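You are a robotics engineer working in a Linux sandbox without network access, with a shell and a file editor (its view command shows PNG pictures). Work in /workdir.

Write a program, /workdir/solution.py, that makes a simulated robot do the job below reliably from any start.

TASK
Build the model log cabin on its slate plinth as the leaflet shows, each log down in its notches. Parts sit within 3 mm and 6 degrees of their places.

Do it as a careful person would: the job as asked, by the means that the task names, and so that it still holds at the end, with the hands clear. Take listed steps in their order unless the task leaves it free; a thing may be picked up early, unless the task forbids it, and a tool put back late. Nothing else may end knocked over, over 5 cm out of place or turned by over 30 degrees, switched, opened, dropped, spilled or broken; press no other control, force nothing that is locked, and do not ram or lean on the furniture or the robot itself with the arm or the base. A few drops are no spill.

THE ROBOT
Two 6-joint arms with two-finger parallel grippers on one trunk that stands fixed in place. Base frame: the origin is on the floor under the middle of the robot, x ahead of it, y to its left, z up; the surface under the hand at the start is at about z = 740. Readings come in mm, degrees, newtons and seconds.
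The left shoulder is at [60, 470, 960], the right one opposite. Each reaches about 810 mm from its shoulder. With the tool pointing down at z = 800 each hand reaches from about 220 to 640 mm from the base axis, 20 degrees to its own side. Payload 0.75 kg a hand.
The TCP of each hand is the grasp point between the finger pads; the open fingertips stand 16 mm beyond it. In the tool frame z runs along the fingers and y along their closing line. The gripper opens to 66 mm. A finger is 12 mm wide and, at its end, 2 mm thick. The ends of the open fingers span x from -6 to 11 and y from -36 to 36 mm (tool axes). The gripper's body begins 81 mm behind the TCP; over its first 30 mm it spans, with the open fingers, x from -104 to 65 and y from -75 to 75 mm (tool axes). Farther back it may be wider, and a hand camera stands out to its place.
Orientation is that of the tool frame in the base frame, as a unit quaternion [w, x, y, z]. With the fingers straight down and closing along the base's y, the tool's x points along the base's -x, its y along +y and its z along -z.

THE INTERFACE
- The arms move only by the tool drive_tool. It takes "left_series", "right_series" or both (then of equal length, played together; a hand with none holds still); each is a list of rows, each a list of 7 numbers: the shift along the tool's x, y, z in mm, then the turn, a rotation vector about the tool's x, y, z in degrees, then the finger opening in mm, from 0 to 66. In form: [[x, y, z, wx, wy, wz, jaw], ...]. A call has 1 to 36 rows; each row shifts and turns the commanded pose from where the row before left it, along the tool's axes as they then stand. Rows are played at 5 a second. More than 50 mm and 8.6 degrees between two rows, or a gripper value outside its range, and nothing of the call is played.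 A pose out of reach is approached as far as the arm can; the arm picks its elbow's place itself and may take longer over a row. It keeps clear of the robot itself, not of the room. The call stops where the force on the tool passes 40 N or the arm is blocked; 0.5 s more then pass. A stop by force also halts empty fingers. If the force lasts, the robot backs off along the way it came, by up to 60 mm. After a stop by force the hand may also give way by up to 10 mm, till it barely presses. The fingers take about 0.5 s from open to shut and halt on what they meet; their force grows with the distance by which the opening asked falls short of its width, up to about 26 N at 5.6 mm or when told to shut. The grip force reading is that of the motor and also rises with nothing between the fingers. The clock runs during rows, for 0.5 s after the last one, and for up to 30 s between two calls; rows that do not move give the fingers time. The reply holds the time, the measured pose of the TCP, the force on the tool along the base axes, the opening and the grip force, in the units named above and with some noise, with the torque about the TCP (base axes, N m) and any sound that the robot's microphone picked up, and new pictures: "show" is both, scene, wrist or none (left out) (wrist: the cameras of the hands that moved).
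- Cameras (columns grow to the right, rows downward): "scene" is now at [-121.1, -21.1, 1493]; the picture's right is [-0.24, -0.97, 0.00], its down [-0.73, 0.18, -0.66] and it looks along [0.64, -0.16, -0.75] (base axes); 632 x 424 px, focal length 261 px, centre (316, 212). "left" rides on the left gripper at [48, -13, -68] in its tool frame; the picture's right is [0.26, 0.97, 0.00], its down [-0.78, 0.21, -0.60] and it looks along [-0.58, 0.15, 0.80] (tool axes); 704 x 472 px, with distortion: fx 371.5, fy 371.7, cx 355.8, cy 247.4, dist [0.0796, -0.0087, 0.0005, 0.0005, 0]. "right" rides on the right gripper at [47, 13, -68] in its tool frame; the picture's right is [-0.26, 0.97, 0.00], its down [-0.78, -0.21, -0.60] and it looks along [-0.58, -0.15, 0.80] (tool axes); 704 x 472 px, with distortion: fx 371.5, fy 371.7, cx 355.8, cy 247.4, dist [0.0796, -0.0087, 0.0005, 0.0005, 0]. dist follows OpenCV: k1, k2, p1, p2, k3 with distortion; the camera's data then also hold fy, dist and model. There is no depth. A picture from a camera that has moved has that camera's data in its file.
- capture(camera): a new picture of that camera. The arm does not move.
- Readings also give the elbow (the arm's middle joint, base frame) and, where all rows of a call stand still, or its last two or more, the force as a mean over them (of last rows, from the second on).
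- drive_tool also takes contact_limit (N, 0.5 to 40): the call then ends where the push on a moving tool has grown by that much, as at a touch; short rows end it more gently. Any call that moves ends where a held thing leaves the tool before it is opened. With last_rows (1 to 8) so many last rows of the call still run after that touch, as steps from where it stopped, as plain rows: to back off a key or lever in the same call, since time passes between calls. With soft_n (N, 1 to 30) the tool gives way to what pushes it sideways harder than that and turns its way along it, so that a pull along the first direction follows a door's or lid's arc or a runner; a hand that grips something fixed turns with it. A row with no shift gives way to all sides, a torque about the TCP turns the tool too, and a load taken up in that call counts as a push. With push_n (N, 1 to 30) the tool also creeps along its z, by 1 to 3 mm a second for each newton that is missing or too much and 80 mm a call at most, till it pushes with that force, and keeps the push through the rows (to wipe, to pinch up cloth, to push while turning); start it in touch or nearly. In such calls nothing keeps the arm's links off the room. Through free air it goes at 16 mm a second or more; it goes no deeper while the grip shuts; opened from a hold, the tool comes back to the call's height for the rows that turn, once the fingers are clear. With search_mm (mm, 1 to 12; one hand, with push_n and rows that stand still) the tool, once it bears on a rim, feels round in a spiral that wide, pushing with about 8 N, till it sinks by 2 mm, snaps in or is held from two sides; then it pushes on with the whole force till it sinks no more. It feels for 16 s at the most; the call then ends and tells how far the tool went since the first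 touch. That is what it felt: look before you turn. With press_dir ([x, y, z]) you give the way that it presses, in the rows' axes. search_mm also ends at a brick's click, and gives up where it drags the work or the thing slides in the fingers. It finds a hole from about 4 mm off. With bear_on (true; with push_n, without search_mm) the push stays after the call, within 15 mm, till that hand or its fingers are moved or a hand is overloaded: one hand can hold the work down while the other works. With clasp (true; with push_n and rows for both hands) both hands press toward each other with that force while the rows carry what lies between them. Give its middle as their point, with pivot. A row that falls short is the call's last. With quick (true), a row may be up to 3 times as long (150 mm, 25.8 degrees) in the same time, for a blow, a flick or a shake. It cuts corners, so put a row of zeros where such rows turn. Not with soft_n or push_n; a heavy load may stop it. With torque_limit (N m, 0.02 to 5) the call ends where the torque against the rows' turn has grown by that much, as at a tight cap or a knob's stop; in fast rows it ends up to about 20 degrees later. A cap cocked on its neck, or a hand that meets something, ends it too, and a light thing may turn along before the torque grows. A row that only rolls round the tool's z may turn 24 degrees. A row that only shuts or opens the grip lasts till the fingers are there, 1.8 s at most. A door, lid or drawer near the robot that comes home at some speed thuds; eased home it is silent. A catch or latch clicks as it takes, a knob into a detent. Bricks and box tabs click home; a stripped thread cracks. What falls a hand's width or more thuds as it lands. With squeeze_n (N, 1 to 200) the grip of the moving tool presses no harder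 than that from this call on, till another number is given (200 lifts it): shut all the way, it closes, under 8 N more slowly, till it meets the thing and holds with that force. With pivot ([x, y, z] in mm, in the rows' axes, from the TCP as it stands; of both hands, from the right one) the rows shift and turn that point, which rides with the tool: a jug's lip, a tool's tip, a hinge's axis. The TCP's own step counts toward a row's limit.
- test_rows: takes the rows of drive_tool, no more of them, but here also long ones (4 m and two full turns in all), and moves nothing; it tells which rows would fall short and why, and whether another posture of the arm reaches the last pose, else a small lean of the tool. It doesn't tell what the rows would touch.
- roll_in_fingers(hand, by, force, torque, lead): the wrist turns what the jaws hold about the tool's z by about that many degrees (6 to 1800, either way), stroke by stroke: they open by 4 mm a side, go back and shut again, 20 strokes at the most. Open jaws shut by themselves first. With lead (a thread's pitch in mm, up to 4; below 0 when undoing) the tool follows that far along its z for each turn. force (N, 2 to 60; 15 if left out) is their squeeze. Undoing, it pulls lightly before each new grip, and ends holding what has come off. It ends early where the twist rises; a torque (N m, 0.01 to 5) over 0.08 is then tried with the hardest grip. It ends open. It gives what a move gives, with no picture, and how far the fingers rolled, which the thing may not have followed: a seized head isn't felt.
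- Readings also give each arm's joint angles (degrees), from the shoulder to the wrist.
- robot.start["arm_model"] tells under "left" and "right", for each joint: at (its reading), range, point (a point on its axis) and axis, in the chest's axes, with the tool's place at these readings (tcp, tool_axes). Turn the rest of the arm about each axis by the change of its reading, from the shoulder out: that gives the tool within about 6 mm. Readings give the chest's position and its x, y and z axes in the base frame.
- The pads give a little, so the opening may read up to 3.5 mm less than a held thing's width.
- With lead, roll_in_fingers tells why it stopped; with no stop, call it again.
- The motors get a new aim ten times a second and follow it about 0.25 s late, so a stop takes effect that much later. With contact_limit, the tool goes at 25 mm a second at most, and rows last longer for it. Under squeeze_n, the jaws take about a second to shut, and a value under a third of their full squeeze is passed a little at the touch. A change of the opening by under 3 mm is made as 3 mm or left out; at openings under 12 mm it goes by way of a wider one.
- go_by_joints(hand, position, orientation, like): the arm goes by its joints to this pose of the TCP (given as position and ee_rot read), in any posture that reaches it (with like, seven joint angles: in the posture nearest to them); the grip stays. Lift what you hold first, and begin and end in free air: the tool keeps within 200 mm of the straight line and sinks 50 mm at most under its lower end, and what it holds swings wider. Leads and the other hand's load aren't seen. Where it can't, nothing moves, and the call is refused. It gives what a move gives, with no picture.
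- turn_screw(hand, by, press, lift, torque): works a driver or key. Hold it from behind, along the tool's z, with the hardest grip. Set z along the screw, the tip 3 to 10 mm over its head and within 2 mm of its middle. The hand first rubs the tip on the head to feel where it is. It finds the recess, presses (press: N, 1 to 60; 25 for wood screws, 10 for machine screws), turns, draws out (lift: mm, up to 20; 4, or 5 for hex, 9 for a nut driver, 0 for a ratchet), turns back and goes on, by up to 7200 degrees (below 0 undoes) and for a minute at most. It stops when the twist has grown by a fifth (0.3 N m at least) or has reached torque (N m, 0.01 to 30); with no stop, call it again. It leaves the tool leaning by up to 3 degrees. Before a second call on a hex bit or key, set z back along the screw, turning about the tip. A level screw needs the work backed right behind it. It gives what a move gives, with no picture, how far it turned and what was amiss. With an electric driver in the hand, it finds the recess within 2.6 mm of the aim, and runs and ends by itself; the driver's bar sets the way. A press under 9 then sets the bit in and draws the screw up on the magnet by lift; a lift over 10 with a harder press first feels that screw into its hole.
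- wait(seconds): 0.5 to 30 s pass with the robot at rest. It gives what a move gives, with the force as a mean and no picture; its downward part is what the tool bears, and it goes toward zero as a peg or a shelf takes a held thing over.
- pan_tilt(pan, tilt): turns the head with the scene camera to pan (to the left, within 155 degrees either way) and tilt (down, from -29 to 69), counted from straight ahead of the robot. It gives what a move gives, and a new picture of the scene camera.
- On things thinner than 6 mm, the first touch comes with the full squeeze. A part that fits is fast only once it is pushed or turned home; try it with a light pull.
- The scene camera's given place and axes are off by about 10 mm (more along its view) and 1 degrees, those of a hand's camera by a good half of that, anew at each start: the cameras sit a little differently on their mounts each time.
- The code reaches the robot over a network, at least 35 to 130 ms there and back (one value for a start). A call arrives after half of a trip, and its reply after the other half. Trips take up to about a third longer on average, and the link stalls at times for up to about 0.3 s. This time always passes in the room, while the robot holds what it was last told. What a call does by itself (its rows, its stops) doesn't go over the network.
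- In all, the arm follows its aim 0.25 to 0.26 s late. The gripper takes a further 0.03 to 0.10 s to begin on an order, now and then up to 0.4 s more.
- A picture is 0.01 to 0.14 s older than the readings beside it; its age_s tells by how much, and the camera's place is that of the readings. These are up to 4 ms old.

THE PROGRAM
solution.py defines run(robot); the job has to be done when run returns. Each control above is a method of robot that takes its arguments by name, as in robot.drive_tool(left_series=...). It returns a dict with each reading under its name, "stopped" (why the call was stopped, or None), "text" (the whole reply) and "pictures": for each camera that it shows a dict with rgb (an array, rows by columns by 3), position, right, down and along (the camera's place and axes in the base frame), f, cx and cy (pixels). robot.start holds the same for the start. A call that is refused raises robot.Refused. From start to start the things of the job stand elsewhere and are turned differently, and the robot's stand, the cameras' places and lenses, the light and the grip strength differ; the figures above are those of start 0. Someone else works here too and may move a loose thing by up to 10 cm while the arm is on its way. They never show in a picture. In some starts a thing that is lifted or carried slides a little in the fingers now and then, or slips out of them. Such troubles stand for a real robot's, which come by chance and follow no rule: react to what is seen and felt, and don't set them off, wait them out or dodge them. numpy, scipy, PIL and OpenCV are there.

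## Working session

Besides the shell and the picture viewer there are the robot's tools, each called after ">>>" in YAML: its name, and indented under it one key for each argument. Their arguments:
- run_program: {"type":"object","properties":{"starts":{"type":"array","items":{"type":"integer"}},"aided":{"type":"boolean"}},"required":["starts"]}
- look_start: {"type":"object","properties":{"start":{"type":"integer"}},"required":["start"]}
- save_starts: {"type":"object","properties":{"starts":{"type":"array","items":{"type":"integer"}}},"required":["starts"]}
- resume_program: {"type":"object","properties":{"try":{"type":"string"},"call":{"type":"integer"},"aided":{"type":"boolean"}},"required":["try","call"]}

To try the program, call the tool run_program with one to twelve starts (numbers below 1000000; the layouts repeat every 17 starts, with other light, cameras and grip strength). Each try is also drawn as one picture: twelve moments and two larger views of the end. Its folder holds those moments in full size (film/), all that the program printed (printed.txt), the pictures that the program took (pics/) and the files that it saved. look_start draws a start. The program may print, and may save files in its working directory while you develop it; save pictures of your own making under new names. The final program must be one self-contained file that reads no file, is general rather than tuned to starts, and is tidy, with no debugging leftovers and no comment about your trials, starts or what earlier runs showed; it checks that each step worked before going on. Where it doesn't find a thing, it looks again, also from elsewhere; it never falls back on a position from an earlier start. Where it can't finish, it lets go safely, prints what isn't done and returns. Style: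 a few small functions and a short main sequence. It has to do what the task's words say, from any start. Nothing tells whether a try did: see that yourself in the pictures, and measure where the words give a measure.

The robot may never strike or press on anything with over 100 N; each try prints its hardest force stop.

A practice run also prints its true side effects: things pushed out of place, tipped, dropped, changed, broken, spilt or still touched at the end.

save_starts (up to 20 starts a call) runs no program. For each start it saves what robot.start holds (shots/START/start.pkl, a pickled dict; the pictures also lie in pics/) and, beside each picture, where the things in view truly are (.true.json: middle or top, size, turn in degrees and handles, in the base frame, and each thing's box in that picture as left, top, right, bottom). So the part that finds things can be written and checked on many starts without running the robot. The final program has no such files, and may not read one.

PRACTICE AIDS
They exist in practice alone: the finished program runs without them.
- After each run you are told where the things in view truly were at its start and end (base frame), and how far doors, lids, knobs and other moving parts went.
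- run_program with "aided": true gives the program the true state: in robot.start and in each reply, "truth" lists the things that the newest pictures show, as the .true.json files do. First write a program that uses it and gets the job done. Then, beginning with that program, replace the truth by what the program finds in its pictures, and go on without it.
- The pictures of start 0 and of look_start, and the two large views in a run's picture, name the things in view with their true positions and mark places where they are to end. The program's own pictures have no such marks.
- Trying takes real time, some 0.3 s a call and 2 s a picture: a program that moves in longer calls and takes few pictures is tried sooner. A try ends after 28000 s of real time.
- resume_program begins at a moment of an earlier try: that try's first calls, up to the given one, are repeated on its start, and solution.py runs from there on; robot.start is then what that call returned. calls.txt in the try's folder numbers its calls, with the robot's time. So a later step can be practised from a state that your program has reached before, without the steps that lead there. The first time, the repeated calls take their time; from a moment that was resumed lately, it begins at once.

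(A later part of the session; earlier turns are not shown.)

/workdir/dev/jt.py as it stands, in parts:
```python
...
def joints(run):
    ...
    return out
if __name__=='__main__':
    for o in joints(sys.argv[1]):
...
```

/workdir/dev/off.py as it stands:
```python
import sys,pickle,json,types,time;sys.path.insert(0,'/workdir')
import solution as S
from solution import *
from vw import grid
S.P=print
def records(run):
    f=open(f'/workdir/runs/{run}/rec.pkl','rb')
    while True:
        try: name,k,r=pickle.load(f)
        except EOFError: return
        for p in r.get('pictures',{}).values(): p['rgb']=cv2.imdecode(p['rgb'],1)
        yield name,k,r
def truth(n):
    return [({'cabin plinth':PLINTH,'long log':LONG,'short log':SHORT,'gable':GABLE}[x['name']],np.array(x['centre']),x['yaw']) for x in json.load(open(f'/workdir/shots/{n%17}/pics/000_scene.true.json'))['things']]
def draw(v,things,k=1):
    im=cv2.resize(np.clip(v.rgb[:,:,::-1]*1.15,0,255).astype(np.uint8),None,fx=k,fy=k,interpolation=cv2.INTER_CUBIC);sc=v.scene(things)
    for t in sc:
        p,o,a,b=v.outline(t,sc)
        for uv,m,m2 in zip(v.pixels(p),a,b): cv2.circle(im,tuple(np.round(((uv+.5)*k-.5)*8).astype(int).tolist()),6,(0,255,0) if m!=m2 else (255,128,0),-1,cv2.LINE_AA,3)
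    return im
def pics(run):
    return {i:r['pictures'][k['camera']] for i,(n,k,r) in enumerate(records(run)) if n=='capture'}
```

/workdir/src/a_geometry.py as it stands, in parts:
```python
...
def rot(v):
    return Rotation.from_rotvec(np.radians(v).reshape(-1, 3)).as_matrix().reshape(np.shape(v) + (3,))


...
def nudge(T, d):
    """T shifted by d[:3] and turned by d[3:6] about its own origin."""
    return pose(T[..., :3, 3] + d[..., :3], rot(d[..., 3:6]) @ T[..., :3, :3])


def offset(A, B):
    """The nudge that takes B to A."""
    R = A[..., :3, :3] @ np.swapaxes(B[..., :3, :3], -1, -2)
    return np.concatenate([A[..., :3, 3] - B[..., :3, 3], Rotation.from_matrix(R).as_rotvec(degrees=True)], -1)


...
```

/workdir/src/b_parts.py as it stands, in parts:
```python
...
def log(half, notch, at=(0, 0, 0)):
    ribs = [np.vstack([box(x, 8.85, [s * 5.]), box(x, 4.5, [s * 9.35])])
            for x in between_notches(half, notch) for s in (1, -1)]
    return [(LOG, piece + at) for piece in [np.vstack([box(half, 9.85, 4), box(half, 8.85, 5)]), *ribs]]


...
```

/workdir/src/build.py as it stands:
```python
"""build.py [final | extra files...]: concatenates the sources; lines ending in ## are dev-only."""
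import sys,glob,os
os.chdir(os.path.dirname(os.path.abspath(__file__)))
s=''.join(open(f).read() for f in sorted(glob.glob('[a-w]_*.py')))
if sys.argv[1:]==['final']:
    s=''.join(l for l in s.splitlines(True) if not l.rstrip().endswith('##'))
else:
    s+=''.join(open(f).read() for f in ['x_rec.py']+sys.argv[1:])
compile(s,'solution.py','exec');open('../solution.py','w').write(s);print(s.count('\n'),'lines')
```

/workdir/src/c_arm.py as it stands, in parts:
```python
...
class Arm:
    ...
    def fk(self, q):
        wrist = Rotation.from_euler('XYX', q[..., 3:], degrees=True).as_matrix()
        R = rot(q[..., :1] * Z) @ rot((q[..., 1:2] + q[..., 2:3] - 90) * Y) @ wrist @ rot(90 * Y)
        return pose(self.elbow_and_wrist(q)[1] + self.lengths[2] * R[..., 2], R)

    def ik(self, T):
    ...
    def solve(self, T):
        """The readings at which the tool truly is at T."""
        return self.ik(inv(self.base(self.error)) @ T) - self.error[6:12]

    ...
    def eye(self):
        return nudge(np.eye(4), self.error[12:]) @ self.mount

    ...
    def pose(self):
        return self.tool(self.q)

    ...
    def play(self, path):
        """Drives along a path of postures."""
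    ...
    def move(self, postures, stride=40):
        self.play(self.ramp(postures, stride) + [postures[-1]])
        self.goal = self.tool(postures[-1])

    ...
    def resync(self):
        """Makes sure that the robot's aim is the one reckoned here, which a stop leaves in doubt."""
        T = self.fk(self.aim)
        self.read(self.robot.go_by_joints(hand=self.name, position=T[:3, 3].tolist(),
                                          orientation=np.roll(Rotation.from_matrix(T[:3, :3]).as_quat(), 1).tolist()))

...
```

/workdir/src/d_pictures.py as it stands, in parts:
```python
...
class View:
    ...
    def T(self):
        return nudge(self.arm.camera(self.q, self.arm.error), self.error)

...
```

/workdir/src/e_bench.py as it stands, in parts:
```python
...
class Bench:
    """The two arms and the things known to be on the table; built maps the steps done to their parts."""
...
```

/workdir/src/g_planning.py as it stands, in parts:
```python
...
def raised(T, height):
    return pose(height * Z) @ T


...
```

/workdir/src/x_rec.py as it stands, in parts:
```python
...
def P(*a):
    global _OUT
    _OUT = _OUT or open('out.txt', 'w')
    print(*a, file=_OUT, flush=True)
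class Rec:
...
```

View /workdir/dev/v.png

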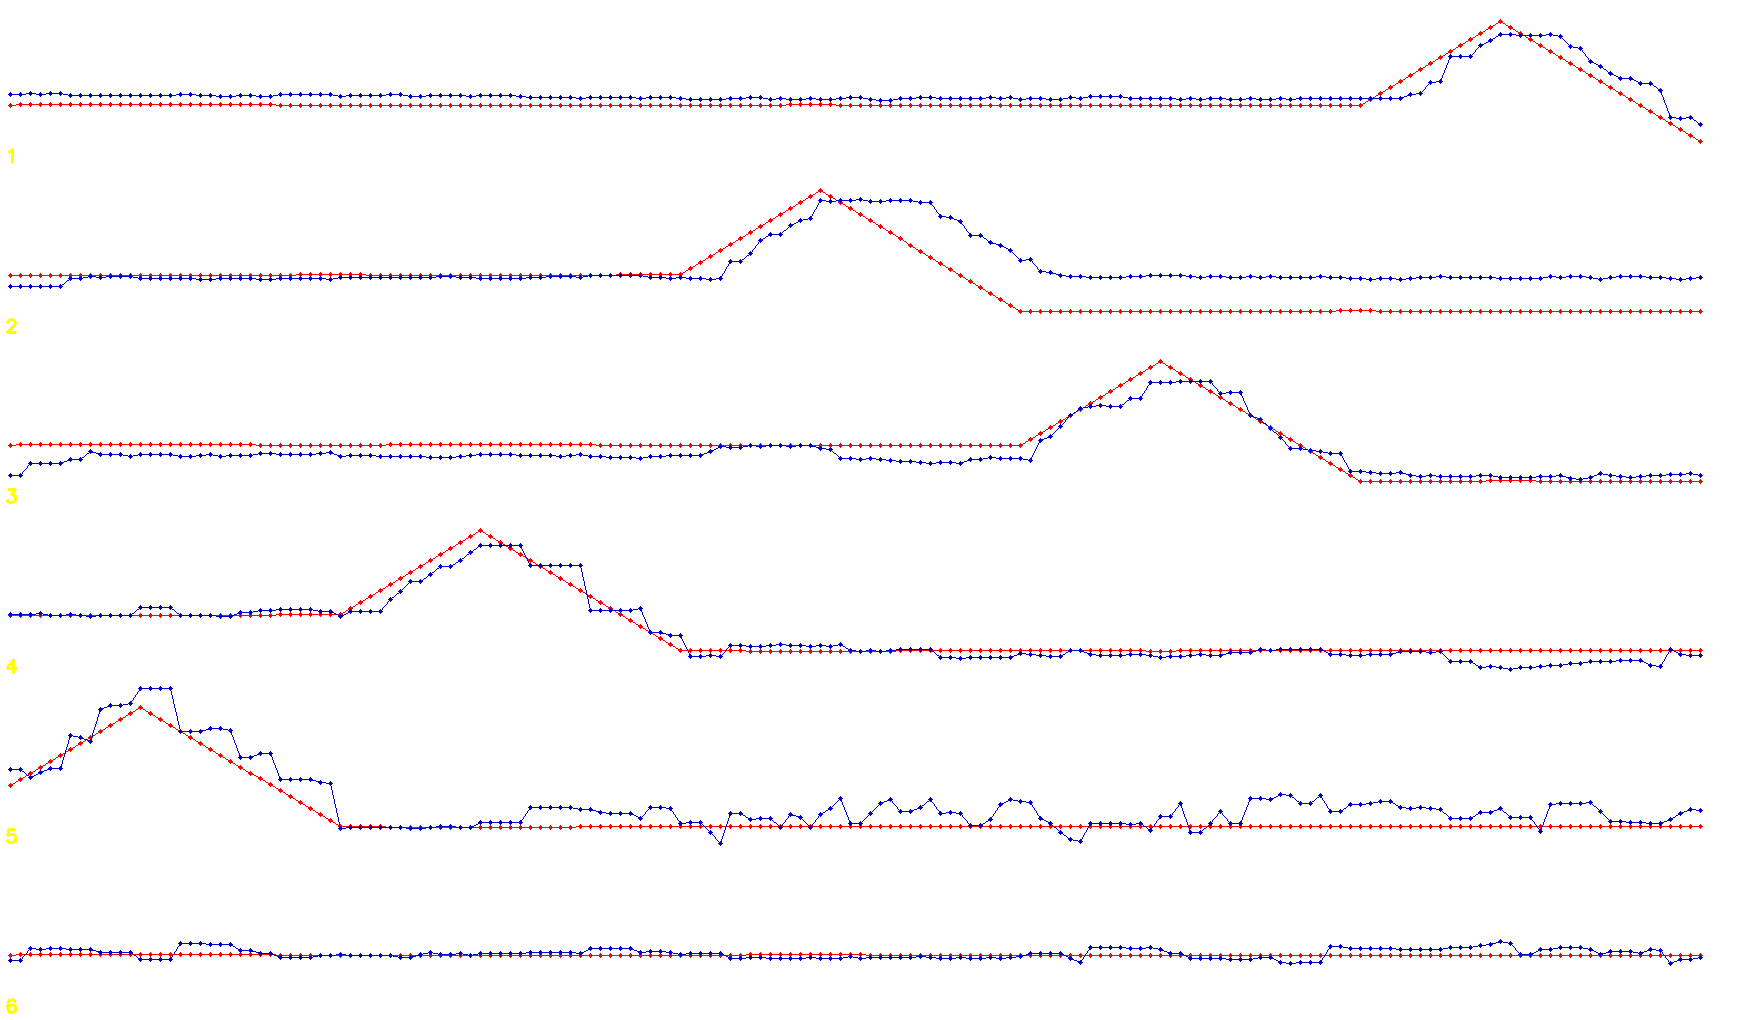

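```bash
cd /workdir/dev && cat > /tmp/c.py <<'E'
import sys;sys.path.insert(0,'/workdir/dev')
from jt import *
O=joints('013_start0')
for o in O[62:150]: print(o['i'],'dq',o['q']-o['q0'],'lag',o['c']-o['q'],o['f'])
E
python /tmp/c.py | sed 's/ -0\.  */  0    /g; s/  */ /g'
```

```text
63 dq [ 0.01 0.02 0.28 0.02 -0.15 0 ] lag [-0.22 0.24 0.62 -0.01 -0.31 0.1 ] [ 0.4 1.6 2.7 -0.07 0.06 -0.03]
64 dq [0. 0. 0. 0. 0. 0.] lag [-0.22 0.24 0.62 -0.01 -0.19 0.1 ] [ 0.6 1.6 3.2 -0.1 0.05 -0.01]
65 dq [ 0.01 0.01 0.26 0. -0.16 0.22] lag [-0.22 0.23 0.36 -0.01 0.09 -0.12] [-0.2 0.2 1.5 0.08 -0.07 0.04]
66 dq [-0. 0 0. 0.01 0.1 0 ] lag [-0.22 0.23 0.36 -0.03 0.11 -0.12] [ 0.6 0.5 0.1 0.07 -0.09 0.03]
67 dq [ 0.01 0 -0. -0.04 0.08 0.01] lag [-0.23 0.23 0.36 0.01 0.15 -0.13] [-0.2 0.4 1.4 0.03 0.03 0. ]
68 dq [0. 0. 0. 0. 0. 0.] lag [-0.23 0.23 0.36 0.01 0.27 -0.13] [ 0.4 1.7 1.9 0.01 0.03 -0.05]
69 dq [-0.04 0.15 0.07 0.01 0.65 -0.02] lag [-0.19 0.08 0.29 0 -0.26 -0.11] [-0.1 -0.2 1.1 -0.02 0.07 -0.04]
70 dq [ 0.01 0. 0 -0.01 -0.04 0.01] lag [-0.19 0.08 0.29 0.01 -0.11 -0.11] [ 0.6 1.5 0.6 0.01 0.05 -0.05]
71 dq [-0.01 0.05 0.16 -0.01 -0.08 0 ] lag [-0.18 0.03 0.14 0.02 0.09 -0.11] [ 2.1 1.6 0.8 0.03 0.05 -0.02]
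72 dq [ 0.01 -0.02 -0.04 0. 0.64 -0.06] lag [-0.19 0.05 0.18 0.02 -0.43 -0.06] [-5.1 -3.3 0.5 0.06 -0.04 -0.07]
73 dq [-0. 0.01 -0.02 0.02 0.09 0 ] lag [-0.19 0.04 0.2 0. -0.4 -0.05] [-5.3 -3.7 0.2 0.08 -0.06 -0.05]
74 dq [0. 0. 0. 0. 0. 0.] lag [-0.19 0.04 0.2 0. -0.28 -0.05] [-4.2 -3. 0. 0.07 -0.05 -0.09]
75 dq [ 0. 0.02 -0.03 0. 0.03 0 ] lag [-0.19 0.02 0.23 0. -0.19 -0.05] [ 0.6 -0.1 0.2 0. 0.08 -0.06]
76 dq [-0. -0.04 0.04 0.16 0.29 -0.13] lag [-0.19 0.06 0.19 -0.15 -0.36 0.08] [-4.7 -2.8 -0.3 0.02 -0.09 -0.07]
77 dq [0. 0. 0. 0. 0. 0.] lag [-0.19 0.06 0.19 -0.15 -0.48 0.08] [-4.3 -2.8 0.1 0.02 -0.08 0. ]
78 dq [0. 0. 0. 0. 0. 0.] lag [-0.19 0.06 0.19 -0.15 -0.6 0.08] [-3.4 -2.5 -0.7 0.02 -0.1 -0.07]
79 dq [0. 0. 0. 0. 0. 0.] lag [-0.19 0.06 0.19 -0.15 -0.72 0.08] [-4.8 -3.6 0.2 -0.05 -0.05 -0.01]
80 dq [ 0.02 -0.01 -0.03 -0.17 -0.86 0.31] lag [-0.2 0.08 0.22 0.01 0.02 -0.22] [-0.7 0. 0.6 0.06 0.02 -0.04]
81 dq [0. 0. 0. 0. 0. 0.] lag [-0.2 0.08 0.22 0.01 -0.1 -0.22] [-1.6 0.1 0.1 0.04 0.05 -0.05]
82 dq [-0.01 0 0.01 0 0. 0 ] lag [-0.2 0.08 0.22 0.02 -0.23 -0.22] [-3.3 -1.3 -0.1 0.09 -0.04 -0.06]
83 dq [-0.01 -0.01 0.02 0.01 0.06 -0.01] lag [-0.19 0.09 0.2 0. -0.41 -0.21] [-4.5 -3.2 -0.2 0.12 -0.06 -0.06]
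84 dq [-0.01 0.02 -0.03 -0.02 0 0. ] lag [-0.18 0.07 0.23 0.02 -0.52 -0.21] [-2.7 -1.1 0.8 0. 0.09 -0.05]
85 dq [-0. 0 0.03 0 -0.04 0. ] lag [-0.18 0.08 0.2 0.02 -0.6 -0.21] [-5.4 -3.8 1.1 0.02 0.04 -0.07]
86 dq [ 0.01 0.01 0 0.07 -0.53 -0.12] lag [-0.18 0.07 0.21 -0.05 -0.19 -0.1 ] [-0.7 -0.2 1.1 -0.06 0.05 -0.03]
87 dq [0. 0. 0. 0. 0. 0.] lag [-0.18 0.07 0.21 -0.05 -0.31 -0.1 ] [-0.4 -0.1 1. -0.09 0.02 -0.02]
88 dq [-0.01 -0.02 0.03 0.03 0.07 -0.07] lag [-0.17 0.08 0.18 -0.08 -0.5 -0.03] [-4.2 -2.1 -0.3 0.04 -0.1 -0.06]
89 dq [0. 0. 0. 0. 0. 0.] lag [-0.17 0.08 0.18 -0.08 -0.62 -0.03] [-3.3 -2.4 -0.2 0.01 -0.1 -0.07]
90 dq [ 0.04 0.02 -0.01 0.02 -0.51 -0.09] lag [-0.22 0.06 0.19 -0.1 -0.24 0.06] [-0.4 0.2 1.1 -0.04 0.05 0.03]
91 dq [0. 0. 0. 0. 0. 0.] lag [-0.22 0.06 0.19 -0.1 -0.36 0.06] [ 0.1 0. 0.6 -0.02 0.09 0.05]
92 dq [0. 0. 0. 0. 0. 0.] lag [-0.22 0.06 0.19 -0.1 -0.48 0.06] [-2. -1.1 0.5 0.02 0.04 0.03]
93 dq [0. 0. 0. 0. 0. 0.] lag [-0.22 0.06 0.19 -0.1 -0.6 0.06] [-1.3 -1.3 0.5 0.03 0.04 0.08]
94 dq [-0.01 -0.01 0.02 -0.03 -0.06 0.06] lag [-0.2 0.07 0.17 -0.07 -0.66 0. ] [-1.8 0.2 1.3 -0.01 0.13 0.04]
95 dq [-0. -0.02 0.03 0. -0.03 0 ] lag [-0.2 0.09 0.15 -0.07 -0.75 0. ] [-4.8 -2.4 0.8 0.04 0.06 0. ]
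96 dq [-0.03 0.04 -0.08 -0.11 -0.9 0.01] lag [-0.17 0.05 0.22 0.04 0.03 -0.01] [ 0.9 1.1 1. -0.01 0.12 -0.08]
97 dq [ 0.01 -0.01 0.01 0.12 0.03 -0.02] lag [-0.19 0.06 0.21 0.04 0.01 0.01] [-2.3 -1.6 0.8 0.02 -0.07 0.09]
98 dq [0. 0. 0. 0. 0. 0.] lag [-0.19 0.06 0.21 0.16 0.01 0.01] [-2.5 -1.6 0.7 0.02 -0.1 0.07]
99 dq [0. 0. 0. 0. 0. 0.] lag [-0.19 0.06 0.21 0.28 0.01 0.01] [-2.2 -1.6 0.3 0.04 -0.1 0.1 ]
100 dq [-0.01 0.01 -0.01 0 -0.01 0 ] lag [-0.18 0.05 0.23 0.4 0.01 0.01] [ 0.9 0.1 0. 0. -0.02 0.03]
101 dq [ 0.02 0.01 -0.01 0.24 0. 0.01] lag [-0.21 0.04 0.24 0.28 0.01 0. ] [ 2.3 0.7 1.2 -0.07 -0.01 0.08]
102 dq [ 0. 0 0. 0.16 0. -0.04] lag [-0.21 0.04 0.24 0.24 0.01 0.05] [-0.1 -0.1 0.1 -0.07 -0.03 0.05]
103 dq [-0.04 -0.01 0 0.2 -0.02 -0.01] lag [-0.17 0.06 0.24 0.16 0.03 0.05] [ 2.7 1.2 0.4 -0.07 0.01 0.09]
104 dq [ 0.01 0 -0. -0.02 0. 0.06] lag [-0.17 0.06 0.24 0.3 0.03 -0.01] [ 1.6 1.3 0.4 -0.05 0.03 0.04]
105 dq [ 0.01 0.01 -0.01 0.14 0.02 0.03] lag [-0.18 0.05 0.25 0.28 0.01 -0.04] [-0.4 0.4 1.4 -0.11 0.05 0.07]
106 dq [ 0. 0.01 0. 0.17 0.02 -0.03] lag [-0.19 0.04 0.25 0.22 0 -0.01] [-0.3 0.2 1. -0.01 -0.06 0.05]
107 dq [0. 0. 0. 0. 0. 0.] lag [-0.19 0.04 0.25 0.34 0 -0.01] [ 0.2 1. 1.6 0. -0.03 0.06]
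108 dq [ 0.01 -0.01 0.02 0.12 -0.01 0.02] lag [-0.19 0.05 0.23 0.34 0.01 -0.04] [-0.3 0.5 1.5 -0.05 -0.06 0.05]
109 dq [-0.03 -0.01 0.02 0.14 0 -0.04] lag [-0.16 0.06 0.21 0.32 0.01 0. ] [-0.4 0.5 0.6 -0.01 -0.01 0.03]
110 dq [ 0.02 -0.02 0.01 0.15 0.1 0.03] lag [-0.19 0.08 0.2 0.29 -0.09 -0.03] [ 0. -0.1 -0.6 0.02 -0.12 0.05]
111 dq [0. 0. 0. 0. 0. 0.] lag [-0.19 0.08 0.2 0.17 -0.09 -0.03] [-0.4 0.7 -0.7 0. -0.12 0.08]
112 dq [0. 0. 0. 0. 0. 0.] lag [-0.19 0.08 0.2 0.05 -0.09 -0.03] [-0.1 -0.5 0.1 0.01 -0.08 0.04]
113 dq [0. 0. 0. 0. 0. 0.] lag [-0.19 0.08 0.2 -0.07 -0.09 -0.03] [-1.1 -0.2 0.4 0. -0.02 0.09]
114 dq [-0.01 0.01 -0.01 0 -0.01 0 ] lag [-0.18 0.07 0.21 -0.18 -0.09 -0.02] [ 2. 1.9 0.2 -0.06 -0.01 0.01]
115 dq [-0.03 0.03 -0.01 -0.39 0.31 0.02] lag [-0.15 0.04 0.22 0.09 -0.4 -0.04] [-2.2 -1.5 0.1 0.07 -0.06 -0.02]
116 dq [0. 0. 0. 0. 0. 0.] lag [-0.15 0.04 0.22 -0.03 -0.4 -0.04] [-1.9 -1.5 0.6 0.09 -0.06 -0.02]
117 dq [ 0. 0.01 0. 0 -0.01 0 ] lag [-0.15 0.03 0.22 -0.15 -0.39 -0.04] [-2.5 0.2 0.6 0.02 0.07 -0.05]
118 dq [ 0.01 -0.01 -0.01 0. 0. 0. ] lag [-0.16 0.04 0.23 -0.27 -0.39 -0.04] [-0.5 0.3 -0.2 0.04 0.03 -0.02]
119 dq [-0.01 0.01 0.01 0 -0. 0 ] lag [-0.15 0.03 0.22 -0.39 -0.39 -0.04] [-1.8 -0.4 0.1 0. 0.1 -0.01]
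120 dq [-0.02 -0.02 0.03 -0.01 -0.03 -0.01] lag [-0.13 0.05 0.18 -0.5 -0.36 -0.03] [-2.4 -1.4 1.3 0.06 0.05 -0.1 ]
121 dq [ 0.03 0.03 -0.04 -0.88 0 0.09] lag [-0.16 0.02 0.22 0.26 -0.36 -0.12] [-2. -1.3 0.6 0.01 0.06 0.06]
122 dq [-0. 0 0. 0 -0.07 0 ] lag [-0.15 0.02 0.22 0.14 -0.29 -0.12] [-0.6 -0.6 1.4 -0.01 0.11 0.05]
123 dq [-0. 0.02 -0.03 0 -0.02 0 ] lag [-0.15 0. 0.25 0.03 -0.27 -0.12] [ 0.4 1.1 1.9 -0.01 0.11 0.01]
124 dq [0. 0. 0. 0. 0. 0.] lag [-0.15 0. 0.25 -0.09 -0.27 -0.12] [ 0.6 -1.3 -0.2 0.09 -0.02 0.03]
125 dq [0. 0. 0. 0. 0. 0.] lag [-0.15 0. 0.25 -0.21 -0.27 -0.12] [-0.3 -0.3 1.1 0.07 -0.02 0.01]
126 dq [-0.01 -0.01 -0.02 0.04 -0.11 -0.07] lag [-0.13 0.02 0.27 -0.37 -0.16 -0.05] [ 1.6 2.1 0.7 0.01 0.1 -0.11]
127 dq [ 0.02 -0.04 0.04 -0.48 0.22 0.01] lag [-0.16 0.05 0.23 -0.01 -0.38 -0.06] [-0.8 -0.3 0.1 0.09 -0.02 -0.01]
128 dq [0. 0. 0. 0. 0. 0.] lag [-0.16 0.05 0.23 -0.13 -0.38 -0.06] [-1.2 0.8 -0.3 0.08 -0.05 -0.03]
129 dq [-0. -0.01 0.02 -0.06 -0.01 0 ] lag [-0.15 0.06 0.21 -0.19 -0.37 -0.06] [-0.5 0.1 0.5 0. 0.07 -0.1 ]
130 dq [-0.02 0. 0 0. -0.29 -0.05] lag [-0.14 0.06 0.22 -0.31 -0.08 0 ] [ 1.8 2.7 1.4 -0.01 0.06 -0.09]
131 dq [-0.02 0 0.01 -0.42 0.01 0.03] lag [-0.12 0.18 0.21 0.11 -0.09 -0.03] [ 1.2 1. 2.3 0.02 0.08 -0.02]
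132 dq [0. 0. 0. 0. 0. 0.] lag [-0.12 0.3 0.21 0.11 -0.09 -0.03] [ 1.6 1.6 2.3 -0.02 0.1 0.01]
133 dq [-0. -0.03 0.08 0.02 -0.2 -0.01] lag [-0.12 0.45 0.13 0.09 0.11 -0.03] [ 0.9 1.9 1.4 -0.03 0.13 0.01]
134 dq [-0. 0.03 0.11 -0.02 -0.22 0. ] lag [-0.11 0.55 0.02 0.1 0.33 -0.03] [ 1.1 1.7 1.1 -0.02 0.12 0.02]
135 dq [ 0.02 0.33 -0.02 0.21 0.59 -0.09] lag [-0.14 0.33 0.05 -0.11 -0.26 0.06] [-3.2 -2.9 1. 0.02 0.02 0.04]
136 dq [0. 0. 0. 0. 0. 0.] lag [-0.14 0.45 0.05 -0.11 -0.26 0.06] [-2.9 -2.4 0.9 0.06 -0.05 0.06]
137 dq [ 0.01 0.17 0.03 -0.02 -0.11 0.01] lag [-0.15 0.4 0.02 -0.09 -0.15 0.05] [-3.7 -2. 1. -0.01 0.1 0.07]
138 dq [-0. 0.25 0 0.01 0.02 0 ] lag [-0.15 0.27 0.02 -0.1 -0.17 0.05] [-5. -3.2 0.7 0.05 -0.04 0.05]
139 dq [-0.03 0.13 0.02 0. -0.01 -0.01] lag [-0.12 0.27 0. -0.1 -0.16 0.07] [-3.7 -3.2 1.2 0.02 0.03 0.03]
140 dq [ 0.02 -0.01 -0.01 0.03 -0.18 0. ] lag [-0.13 0.39 0.01 -0.13 0.02 0.06] [-1.3 -1.2 1.4 -0.03 0.12 0.05]
141 dq [-0.02 0.19 -0.02 -0.02 0.27 -0.01] lag [-0.11 0.33 0.03 -0.11 -0.25 0.07] [-4.6 -2.1 0.4 0.04 0.01 -0.09]
142 dq [ 0.01 0.1 0.02 0 -0.06 0. ] lag [-0.12 0.34 0.01 -0.11 -0.19 0.07] [-4. -2.7 1.4 0. 0.05 -0.11]
143 dq [ 0.01 0.04 0 -0.03 -0.2 0.01] lag [-0.13 0.43 0.02 -0.08 0.01 0.05] [-2.6 -2.2 1.4 -0.03 0.08 -0.02]
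144 dq [-0.02 0.35 -0.04 0.03 0.25 -0.01] lag [-0.11 0.19 0.06 -0.11 -0.24 0.07] [-6.3 -4.5 0.1 0.07 -0.07 -0.03]
145 dq [ 0. -0.01 -0.02 -0.02 0.12 0.01] lag [-0.12 0.09 0.08 -0.09 -0.37 0.06] [-5.2 -3. 0.4 0.08 -0.1 -0.03]
146 dq [ 0.02 0.01 -0.19 0.03 0.19 0. ] lag [-0.14 -0.04 0.27 -0.12 -0.56 0.06] [-5.4 -3. 0.4 0.08 -0.05 -0.09]
147 dq [ 0.01 0.01 -0.01 -0.11 -0.49 0.03] lag [-0.15 -0.18 0.28 -0.01 -0.07 0.03] [ 3. 2.6 0. -0.04 0.08 -0.02]
148 dq [ 0. 0.01 -0.01 -0.02 -0.01 -0.04] lag [-0.15 -0.3 0.29 0.01 -0.07 0.07] [ 3.4 3.2 -0.3 0.05 0.02 -0.01]
149 dq [-0.05 -0.04 0.02 0.02 0.2 0.02] lag [-0.11 -0.39 0.27 0 -0.27 0.05] [-1. 0.1 -1.2 0.12 -0.04 -0.04]
150 dq [-0.01 0.01 -0.02 -0.02 0.21 0 ] lag [-0.09 -0.52 0.29 0.01 -0.47 0.05] [-1.5 -1.3 -1. 0.06 -0.06 -0.04]
```

```bash
cd /workdir/dev && cat > /tmp/c.py <<'E'
import sys,warnings;sys.path.insert(0,'/workdir/dev');warnings.simplefilter('ignore')
from jt import *
O=joints('012_start0')[62:];a=O[0]['arm'];C=np.array([o['c'] for o in O]);Q=np.array([o['q'] for o in O]);tau=np.array([o['tau'] for o in O]);F=np.array([o['f'] for o in O]);T=a.fk(C)
dq=np.array([o['q']-o['q0'] for o in O])
R=Rotation.from_matrix(T[:,:3,:3]);rd=lambda x,s:np.round(x/s)*s
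def rep(name,p,Rq):
    lag=a.ik(pose(p,Rq.as_matrix()))-Q
    s=[np.mean([lag[dq[:,j]*k>.08,j].std() for k in(1,-1)]) for j in range(6)]
    print('%-22s'%name,lag.std(0),np.array(s),np.array([np.corrcoef(lag[:,j],tau[:,j])[0,1] for j in range(6)]))
p=T[:,:3,3]
rep('none',p,R);rep('pos1',rd(p,1),R);rep('pos2',rd(p,2),R)
for s in(.01,.005): rep('quat%g'%s,p,Rotation.from_quat(rd(R.as_quat(),s)))
for s in(.01,np.radians(1),np.radians(.5),.02):
    rep('rotvec%.4f'%s,p,Rotation.from_rotvec(rd(R.as_rotvec(),s)))
    for e in('xyz','XYZ','zxy'): rep(e+'%.4f'%s,p,Rotation.from_euler(e,rd(R.as_euler(e),s)))
rep('mat',p,Rotation.from_matrix(rd(R.as_matrix(),.01)))
E
python /tmp/c.py
```

```text
none                   [0.17 0.54 0.4  0.15 0.26 0.23] [0.15 0.63 0.37 0.13 0.29 0.19] [-0.29 -0.26 -0.61 -0.22  0.1  -0.47]
pos1                   [0.17 0.55 0.41 0.15 0.27 0.23] [0.13 0.63 0.39 0.13 0.29 0.19] [-0.27 -0.27 -0.57 -0.22  0.08 -0.46]
pos2                   [0.18 0.56 0.44 0.15 0.28 0.24] [0.15 0.64 0.45 0.13 0.31 0.2 ] [-0.31 -0.26 -0.54 -0.22  0.09 -0.46]
quat0.01               [0.23 0.6  0.55 0.4  0.57 0.51] [0.17 0.62 0.53 0.37 0.53 0.42] [-0.26 -0.28 -0.39 -0.02  0.   -0.04]
quat0.005              [0.18 0.57 0.45 0.22 0.37 0.36] [0.17 0.66 0.45 0.21 0.38 0.32] [-0.29 -0.26 -0.55 -0.08  0.11 -0.4 ]
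rotvec0.0100           [0.18 0.55 0.44 0.22 0.36 0.31] [0.15 0.62 0.43 0.21 0.37 0.24] [-0.28 -0.28 -0.49 -0.15 -0.01 -0.34]
xyz0.0100              [0.19 0.54 0.43 0.24 0.35 0.33] [0.16 0.63 0.41 0.22 0.34 0.25] [-0.25 -0.27 -0.49 -0.2  -0.05 -0.3 ]
XYZ0.0100              [0.18 0.55 0.46 0.24 0.35 0.34] [0.17 0.63 0.43 0.21 0.36 0.28] [-0.23 -0.24 -0.55 -0.22  0.08 -0.31]
zxy0.0100              [0.19 0.55 0.42 0.24 0.33 0.36] [0.17 0.63 0.41 0.23 0.33 0.32] [-0.27 -0.28 -0.5  -0.11 -0.03 -0.35]
rotvec0.0175           [0.19 0.59 0.51 0.31 0.48 0.37] [0.2  0.66 0.5  0.28 0.5  0.34] [-0.26 -0.29 -0.4  -0.1  -0.02 -0.22]
xyz0.0175              [0.21 0.58 0.52 0.38 0.51 0.45] [0.2  0.64 0.51 0.39 0.48 0.4 ] [-0.22 -0.27 -0.39 -0.04 -0.03 -0.27]
XYZ0.0175              [0.21 0.58 0.51 0.39 0.5  0.47] [0.2  0.64 0.5  0.39 0.47 0.41] [-0.22 -0.28 -0.41 -0.08 -0.01 -0.2 ]
zxy0.0175              [0.21 0.58 0.51 0.39 0.5  0.47] [0.2  0.64 0.5  0.39 0.47 0.43] [-0.22 -0.28 -0.41 -0.08 -0.01 -0.21]
rotvec0.0087           [0.18 0.55 0.47 0.19 0.36 0.29] [0.14 0.64 0.48 0.17 0.41 0.24] [-0.27 -0.23 -0.54 -0.17  0.08 -0.39]
xyz0.0087              [0.19 0.56 0.45 0.22 0.35 0.3 ] [0.14 0.64 0.42 0.19 0.35 0.29] [-0.27 -0.25 -0.56 -0.13  0.11 -0.3 ]
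XYZ0.0087              [0.18 0.57 0.45 0.23 0.36 0.3 ] [0.14 0.66 0.42 0.21 0.34 0.27] [-0.28 -0.25 -0.56 -0.08  0.12 -0.32]
zxy0.0087              [0.18 0.57 0.45 0.23 0.36 0.31] [0.14 0.66 0.42 0.21 0.34 0.28] [-0.28 -0.25 -0.57 -0.08  0.12 -0.34]
rotvec0.0200           [0.2  0.58 0.53 0.28 0.48 0.38] [0.18 0.66 0.51 0.24 0.46 0.4 ] [-0.23 -0.26 -0.41 -0.13  0.   -0.31]
xyz0.0200              [0.22 0.64 0.57 0.42 0.6  0.54] [0.17 0.7  0.58 0.45 0.55 0.44] [-0.26 -0.27 -0.42 -0.04  0.08 -0.26]
XYZ0.0200              [0.22 0.64 0.55 0.41 0.61 0.51] [0.18 0.68 0.6  0.41 0.59 0.41] [-0.26 -0.32 -0.37 -0.02  0.03 -0.29]
zxy0.0200              [0.22 0.64 0.55 0.42 0.6  0.53] [0.17 0.7  0.57 0.44 0.55 0.41] [-0.23 -0.32 -0.38 -0.08  0.04 -0.21]
mat                    [0.18 0.54 0.44 0.22 0.35 0.33] [0.17 0.62 0.43 0.21 0.34 0.29] [-0.28 -0.26 -0.49 -0.14 -0.03 -0.36]
```

```bash
cd /workdir/dev && cat > ikfit.py <<'E'
import sys,warnings;sys.path.insert(0,'/workdir/dev');warnings.simplefilter('ignore')
from jt import *
O=joints('013_start0')[2:]
Q=np.array([o['q'] for o in O]);Q0=np.array([o['q0'] for o in O]);C=np.array([o['c'] for o in O])
rng=np.random.default_rng(1)
def sim(Pm):
    n=len(Pm);tp,tr,w,lam,its,mn,tk,comb=Pm.T;d=np.zeros((n,6));out=[]
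    W=np.c_[np.ones((n,3)),np.repeat(w[:,None],3,1)]
    for o in O:
        J=o['J']*np.array([np.degrees(1e-3)]*3+[1]*3)[:,None];Jw=W[:,:,None]*J
        M=np.eye(6)-np.swapaxes(Jw,1,2)@np.linalg.solve(Jw@np.swapaxes(Jw,1,2)+lam[:,None,None]*np.eye(6),Jw)
        dc=np.radians(o['c']-o['c0'])
        for t in range(2*o['n']):
            if t<2: d-=dc*np.where(tk==2,.5,t)[:,None]
            act=(tk==2)|(t%2==1)
            for it in range(100):
                e=d@J.T;ep,er=norm(e[:,:3],axis=1),norm(e[:,3:],axis=1)
                bad=np.where(comb==0,(ep>tp)|(er>tr),np.where(comb==1,np.hypot(ep,w*er),ep+w*er)>tp)
                act=act&(bad|(it<mn))&(it<its);k=np.flatnonzero(act)
                if not len(k): break
                d[k]=(M[k]@d[k,:,None])[...,0]
        out.append(o['c']+np.degrees(d))
    return np.array(out)
def score(A,js=range(6)):
    res=[]
    for j in js:
        m=np.median(C[:,j]-Q[:,j]);best=np.full(A.shape[1],9.)
        for s in m+np.arange(-.2,.21,.05):
            for b in np.arange(0,.65,.05): best=np.minimum(best,np.sqrt(((np.clip(Q0[:,j,None],A[:,:,j]-s-b,A[:,:,j]-s+b)-Q[:,j,None])**2).mean(0)))
        res.append(best)
    return np.array(res).T
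if __name__=='__main__':
    np.set_printoptions(precision=4)
    print('exact',score(C[:,None]))
    n=2500;ch=lambda *a:rng.choice(a,n)
    Pm=np.c_[ch(2e-4,3e-4,5e-4,8e-4,1e-3,1.5e-3,2e-3),ch(.002,.005,.0087,.01,.015,.0175,.02),ch(.05,.1,.15,.2,.3,.4,.5,1),ch(1e-5,1e-4,4e-4,1e-3,2.5e-3,1e-2,.02,.05),ch(1,2,3,5,10,30,100,100),ch(0,0,1),ch(1,2),ch(0,0,0,1,2)]
    S=score(sim(Pm));t=S[:,1:5].sum(1)
    for k in np.argsort(t)[:15]: print(Pm[k],S[k])
E
time python ikfit.py
```

```text
exact [[0.0381 0.0824 0.0727 0.0682 0.1418 0.0505]]
[  0.0015   0.002    0.5      0.02   100.       0.       2.       0.    ] [0.0386 0.0631 0.0742 0.0668 0.1503 0.0505]
[ 0.001  0.002  1.     0.02  30.     0.     1.     0.   ] [0.0385 0.075  0.0691 0.0681 0.1424 0.0504]
[0.0005 0.002  0.05   0.0004 5.     0.     2.     0.    ] [0.0382 0.0706 0.073  0.067  0.1441 0.0504]
[0.0008 0.0087 0.15   0.001  1.     0.     1.     0.    ] [0.0382 0.0789 0.0727 0.064  0.1398 0.0503]
[  0.0008   0.015    0.3      0.0025 100.       0.       1.       0.    ] [0.0382 0.0792 0.0728 0.0638 0.1396 0.0503]
[0.0008 0.0087 0.3    0.0025 2.     0.     1.     0.    ] [0.0382 0.0792 0.0728 0.0638 0.1396 0.0503]
[  0.0008   0.005    0.2      0.0025 100.       0.       1.       0.    ] [0.0382 0.0772 0.0728 0.0641 0.1415 0.0504]
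[  0.0008   0.02     0.1      0.0004 100.       0.       1.       0.    ] [0.0381 0.0794 0.0729 0.0639 0.1395 0.0503]
[0.0008 0.01   0.1    0.0004 2.     0.     1.     0.    ] [0.0381 0.0794 0.0729 0.0639 0.1395 0.0503]
[0.001  0.0087 0.05   0.0001 3.     0.     1.     2.    ] [0.0381 0.0796 0.0728 0.0639 0.1395 0.0503]
[0.0008 0.01   0.05   0.0001 5.     0.     1.     1.    ] [0.0381 0.0796 0.0728 0.0639 0.1395 0.0503]
[  0.0003   0.005    0.4      0.05   100.       0.       1.       0.    ] [0.0382 0.0701 0.0719 0.0679 0.1463 0.0508]
[  0.0003   0.0087   0.4      0.05   100.       0.       1.       0.    ] [0.0382 0.0701 0.0719 0.0679 0.1463 0.0508]
[  0.0003   0.01     0.4      0.05   100.       0.       1.       0.    ] [0.0382 0.0701 0.0719 0.0679 0.1463 0.0508]
[0.0008 0.015  0.15   0.0004 5.     0.     1.     0.    ] [0.0381 0.0809 0.0723 0.0638 0.1393 0.0502]
real	0m4.950s
user	0m4.550s
sys	0m0.556s
```

```bash
cd /workdir/src && cat > x_exp7.py <<'E'
def run(robot):
    robot = Rec(robot); b = Bench(robot); R, L = b.arms; L.move([L.home]); log = {}
    R.move([R.home]); R.resync()
    for p, yaw, lean in (([430,-200,850],30,0), ([510,-150,880],90,-15), ([380,-300,860],0,0), ([450,-330,850],-80,0)):
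        for V in ((0, 1.2, 12, 1), (1, 1.2, 12, 1), (0, 1.2, 12, 3), (0, 2.5, 20, 2)):
            T = pose(p, rot(lean*(Y*.8-X*.6)) @ rot(yaw*Z) @ rot(180*Y)); G = raised(T, 10)
            R.move([R.solve(pose([0,-60,90]) @ T), R.solve(raised(T, 45))])
            trim, E = np.zeros(6), []
            for i in range(6):
                q, top = R.solve(nudge(G, trim)), R.solve(raised(nudge(G, trim), V[2]))
                kick = V[1] * np.array([1, 0, 0, V[0], 0, V[0]])
                R.play([top - kick, top - kick, *np.linspace(top - kick, q, V[3] + 1)[1:], q])
                e = offset(R.pose, G); E.append(e)
                trim -= e * ([1] * 6 if i == 0 else [.7] * 3 + [0] * 3) * (i < 5)
            for h in (7, 4, 2, 0):
                R.play([R.solve(nudge(raised(T, h), trim))] * 2); E.append(offset(R.pose, raised(T, h)))
            E = np.array(E); E[:, :3] = E[:, :3] @ rot(R.q[0] * Z); E[6:] -= E[5]
            log.setdefault(V, []).append(E)
            P(p, V, *E[:, :3].T.round(1))
    for V, E in log.items(): P(V); P(np.sqrt((np.array(E) ** 2).mean(0)).T)
E
python build.py x_exp7.py
```

```text
1314 lines
```

>>> run_program:
  starts: [0,1]
  aided: true

```text
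start 0: the program ran to its end; ended at 254 s after 179 calls; force stops 0; side effects: none; picture: runs/014_start0/film.png
truly, at the start (base frame, mm): cabin plinth middle [436.0, -211.0, 757.0], turned -85.0 degrees; short log middle [278.0, -443.0, 759.0], turned -92.0 degrees; long log middle [269.0, 149.0, 759.0], turned -89.0 degrees; short log middle [330.0, -445.0, 759.0], turned -92.0 degrees; long log middle [323.0, 109.0, 759.0], turned 80.0 degrees; short log middle [382.0, -447.0, 759.0], turned -92.0 degrees; long log middle [373.0, 150.0, 759.0], turned -89.0 degrees; short log middle [433.0, -450.0, 759.0], turned -92.0 degrees; long log middle [425.0, 150.0, 759.0], turned -89.0 degrees; short log middle [485.0, -452.0, 759.0], turned -92.0 degrees; long log middle [477.0, 151.0, 759.0], turned -89.0 degrees; short log middle [537.0, -454.0, 759.0], turned -92.0 degrees; long log middle [529.0, 151.0, 759.0], turned -89.0 degrees; gable middle [271.0, -597.0, 772.0], turned -92.0 degrees; gable middle [323.0, -599.0, 772.0], turned -92.0 degrees; long log middle [475.0, 32.0, 759.0], turned -177.0 degrees
truly, at the end (base frame, mm): cabin plinth middle [436.0, -211.0, 757.0], turned -85.0 degrees; short log middle [278.0, -443.0, 759.0], turned -92.0 degrees; long log middle [269.0, 149.0, 759.0], turned -89.0 degrees; short log middle [330.0, -445.0, 759.0], turned -92.0 degrees; long log middle [323.0, 109.0, 759.0], turned 80.0 degrees; short log middle [382.0, -447.0, 759.0], turned -92.0 degrees; long log middle [373.0, 150.0, 759.0], turned -89.0 degrees; short log middle [433.0, -450.0, 759.0], turned -92.0 degrees; long log middle [425.0, 150.0, 759.0], turned -89.0 degrees; short log middle [485.0, -452.0, 759.0],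 turned -92.0 degrees; long log middle [477.0, 151.0, 759.0], turned -89.0 degrees; short log middle [537.0, -454.0, 759.0], turned -92.0 degrees; long log middle [529.0, 151.0, 759.0], turned -89.0 degrees; gable middle [271.0, -597.0, 772.0], turned -92.0 degrees; gable middle [323.0, -599.0, 772.0], turned -92.0 degrees; long log middle [475.0, 32.0, 759.0], turned -177.0 degrees

start 1: the program ran to its end; ended at 243 s after 179 calls; force stops 0; side effects: none; picture: runs/014_start1/film.png
truly, at the start (base frame, mm): cabin plinth middle [416.0, -189.0, 757.0], turned -5.0 degrees; short log middle [270.0, -458.0, 759.0], turned -88.0 degrees; long log middle [261.0, 145.0, 759.0], turned -85.0 degrees; short log middle [322.0, -456.0, 759.0], turned -88.0 degrees; long log middle [313.0, 149.0, 759.0], turned -85.0 degrees; short log middle [374.0, -455.0, 759.0], turned -88.0 degrees; long log middle [365.0, 154.0, 759.0], turned -85.0 degrees; short log middle [426.0, -453.0, 759.0], turned -88.0 degrees; long log middle [417.0, 159.0, 759.0], turned -85.0 degrees; short log middle [478.0, -451.0, 759.0], turned -88.0 degrees; long log middle [468.0, 164.0, 759.0], turned -85.0 degrees; short log middle [530.0, -449.0, 759.0], turned -88.0 degrees; long log middle [520.0, 168.0, 759.0], turned -85.0 degrees; gable middle [276.0, -612.0, 772.0], turned -88.0 degrees; gable middle [327.0, -610.0, 772.0], turned -88.0 degrees; long log middle [402.0, 35.0, 759.0], turned 5.0 degrees
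truly, at the end (base frame, mm): cabin plinth middle [416.0, -189.0, 757.0], turned -5.0 degrees; short log middle [270.0, -458.0, 759.0], turned -88.0 degrees; long log middle [261.0, 145.0, 759.0], turned -85.0 degrees; short log middle [322.0, -456.0, 759.0], turned -88.0 degrees; long log middle [313.0, 149.0, 759.0], turned -85.0 degrees; short log middle [374.0, -455.0, 759.0], turned -88.0 degrees; long log middle [365.0, 154.0, 759.0], turned -85.0 degrees; short log middle [426.0, -453.0, 759.0], turned -88.0 degrees; long log middle [417.0, 159.0, 759.0], turned -85.0 degrees; short log middle [478.0, -451.0, 759.0], turned -88.0 degrees; long log middle [468.0, 164.0, 759.0], turned -85.0 degrees; short log middle [530.0, -449.0, 759.0], turned -88.0 degrees; long log middle [520.0, 168.0, 759.0], turned -85.0 degrees; gable middle [276.0, -612.0, 772.0], turned -88.0 degrees; gable middle [327.0, -610.0, 772.0], turned -88.0 degrees; long log middle [402.0, 35.0, 759.0], turned 5.0 degrees
```

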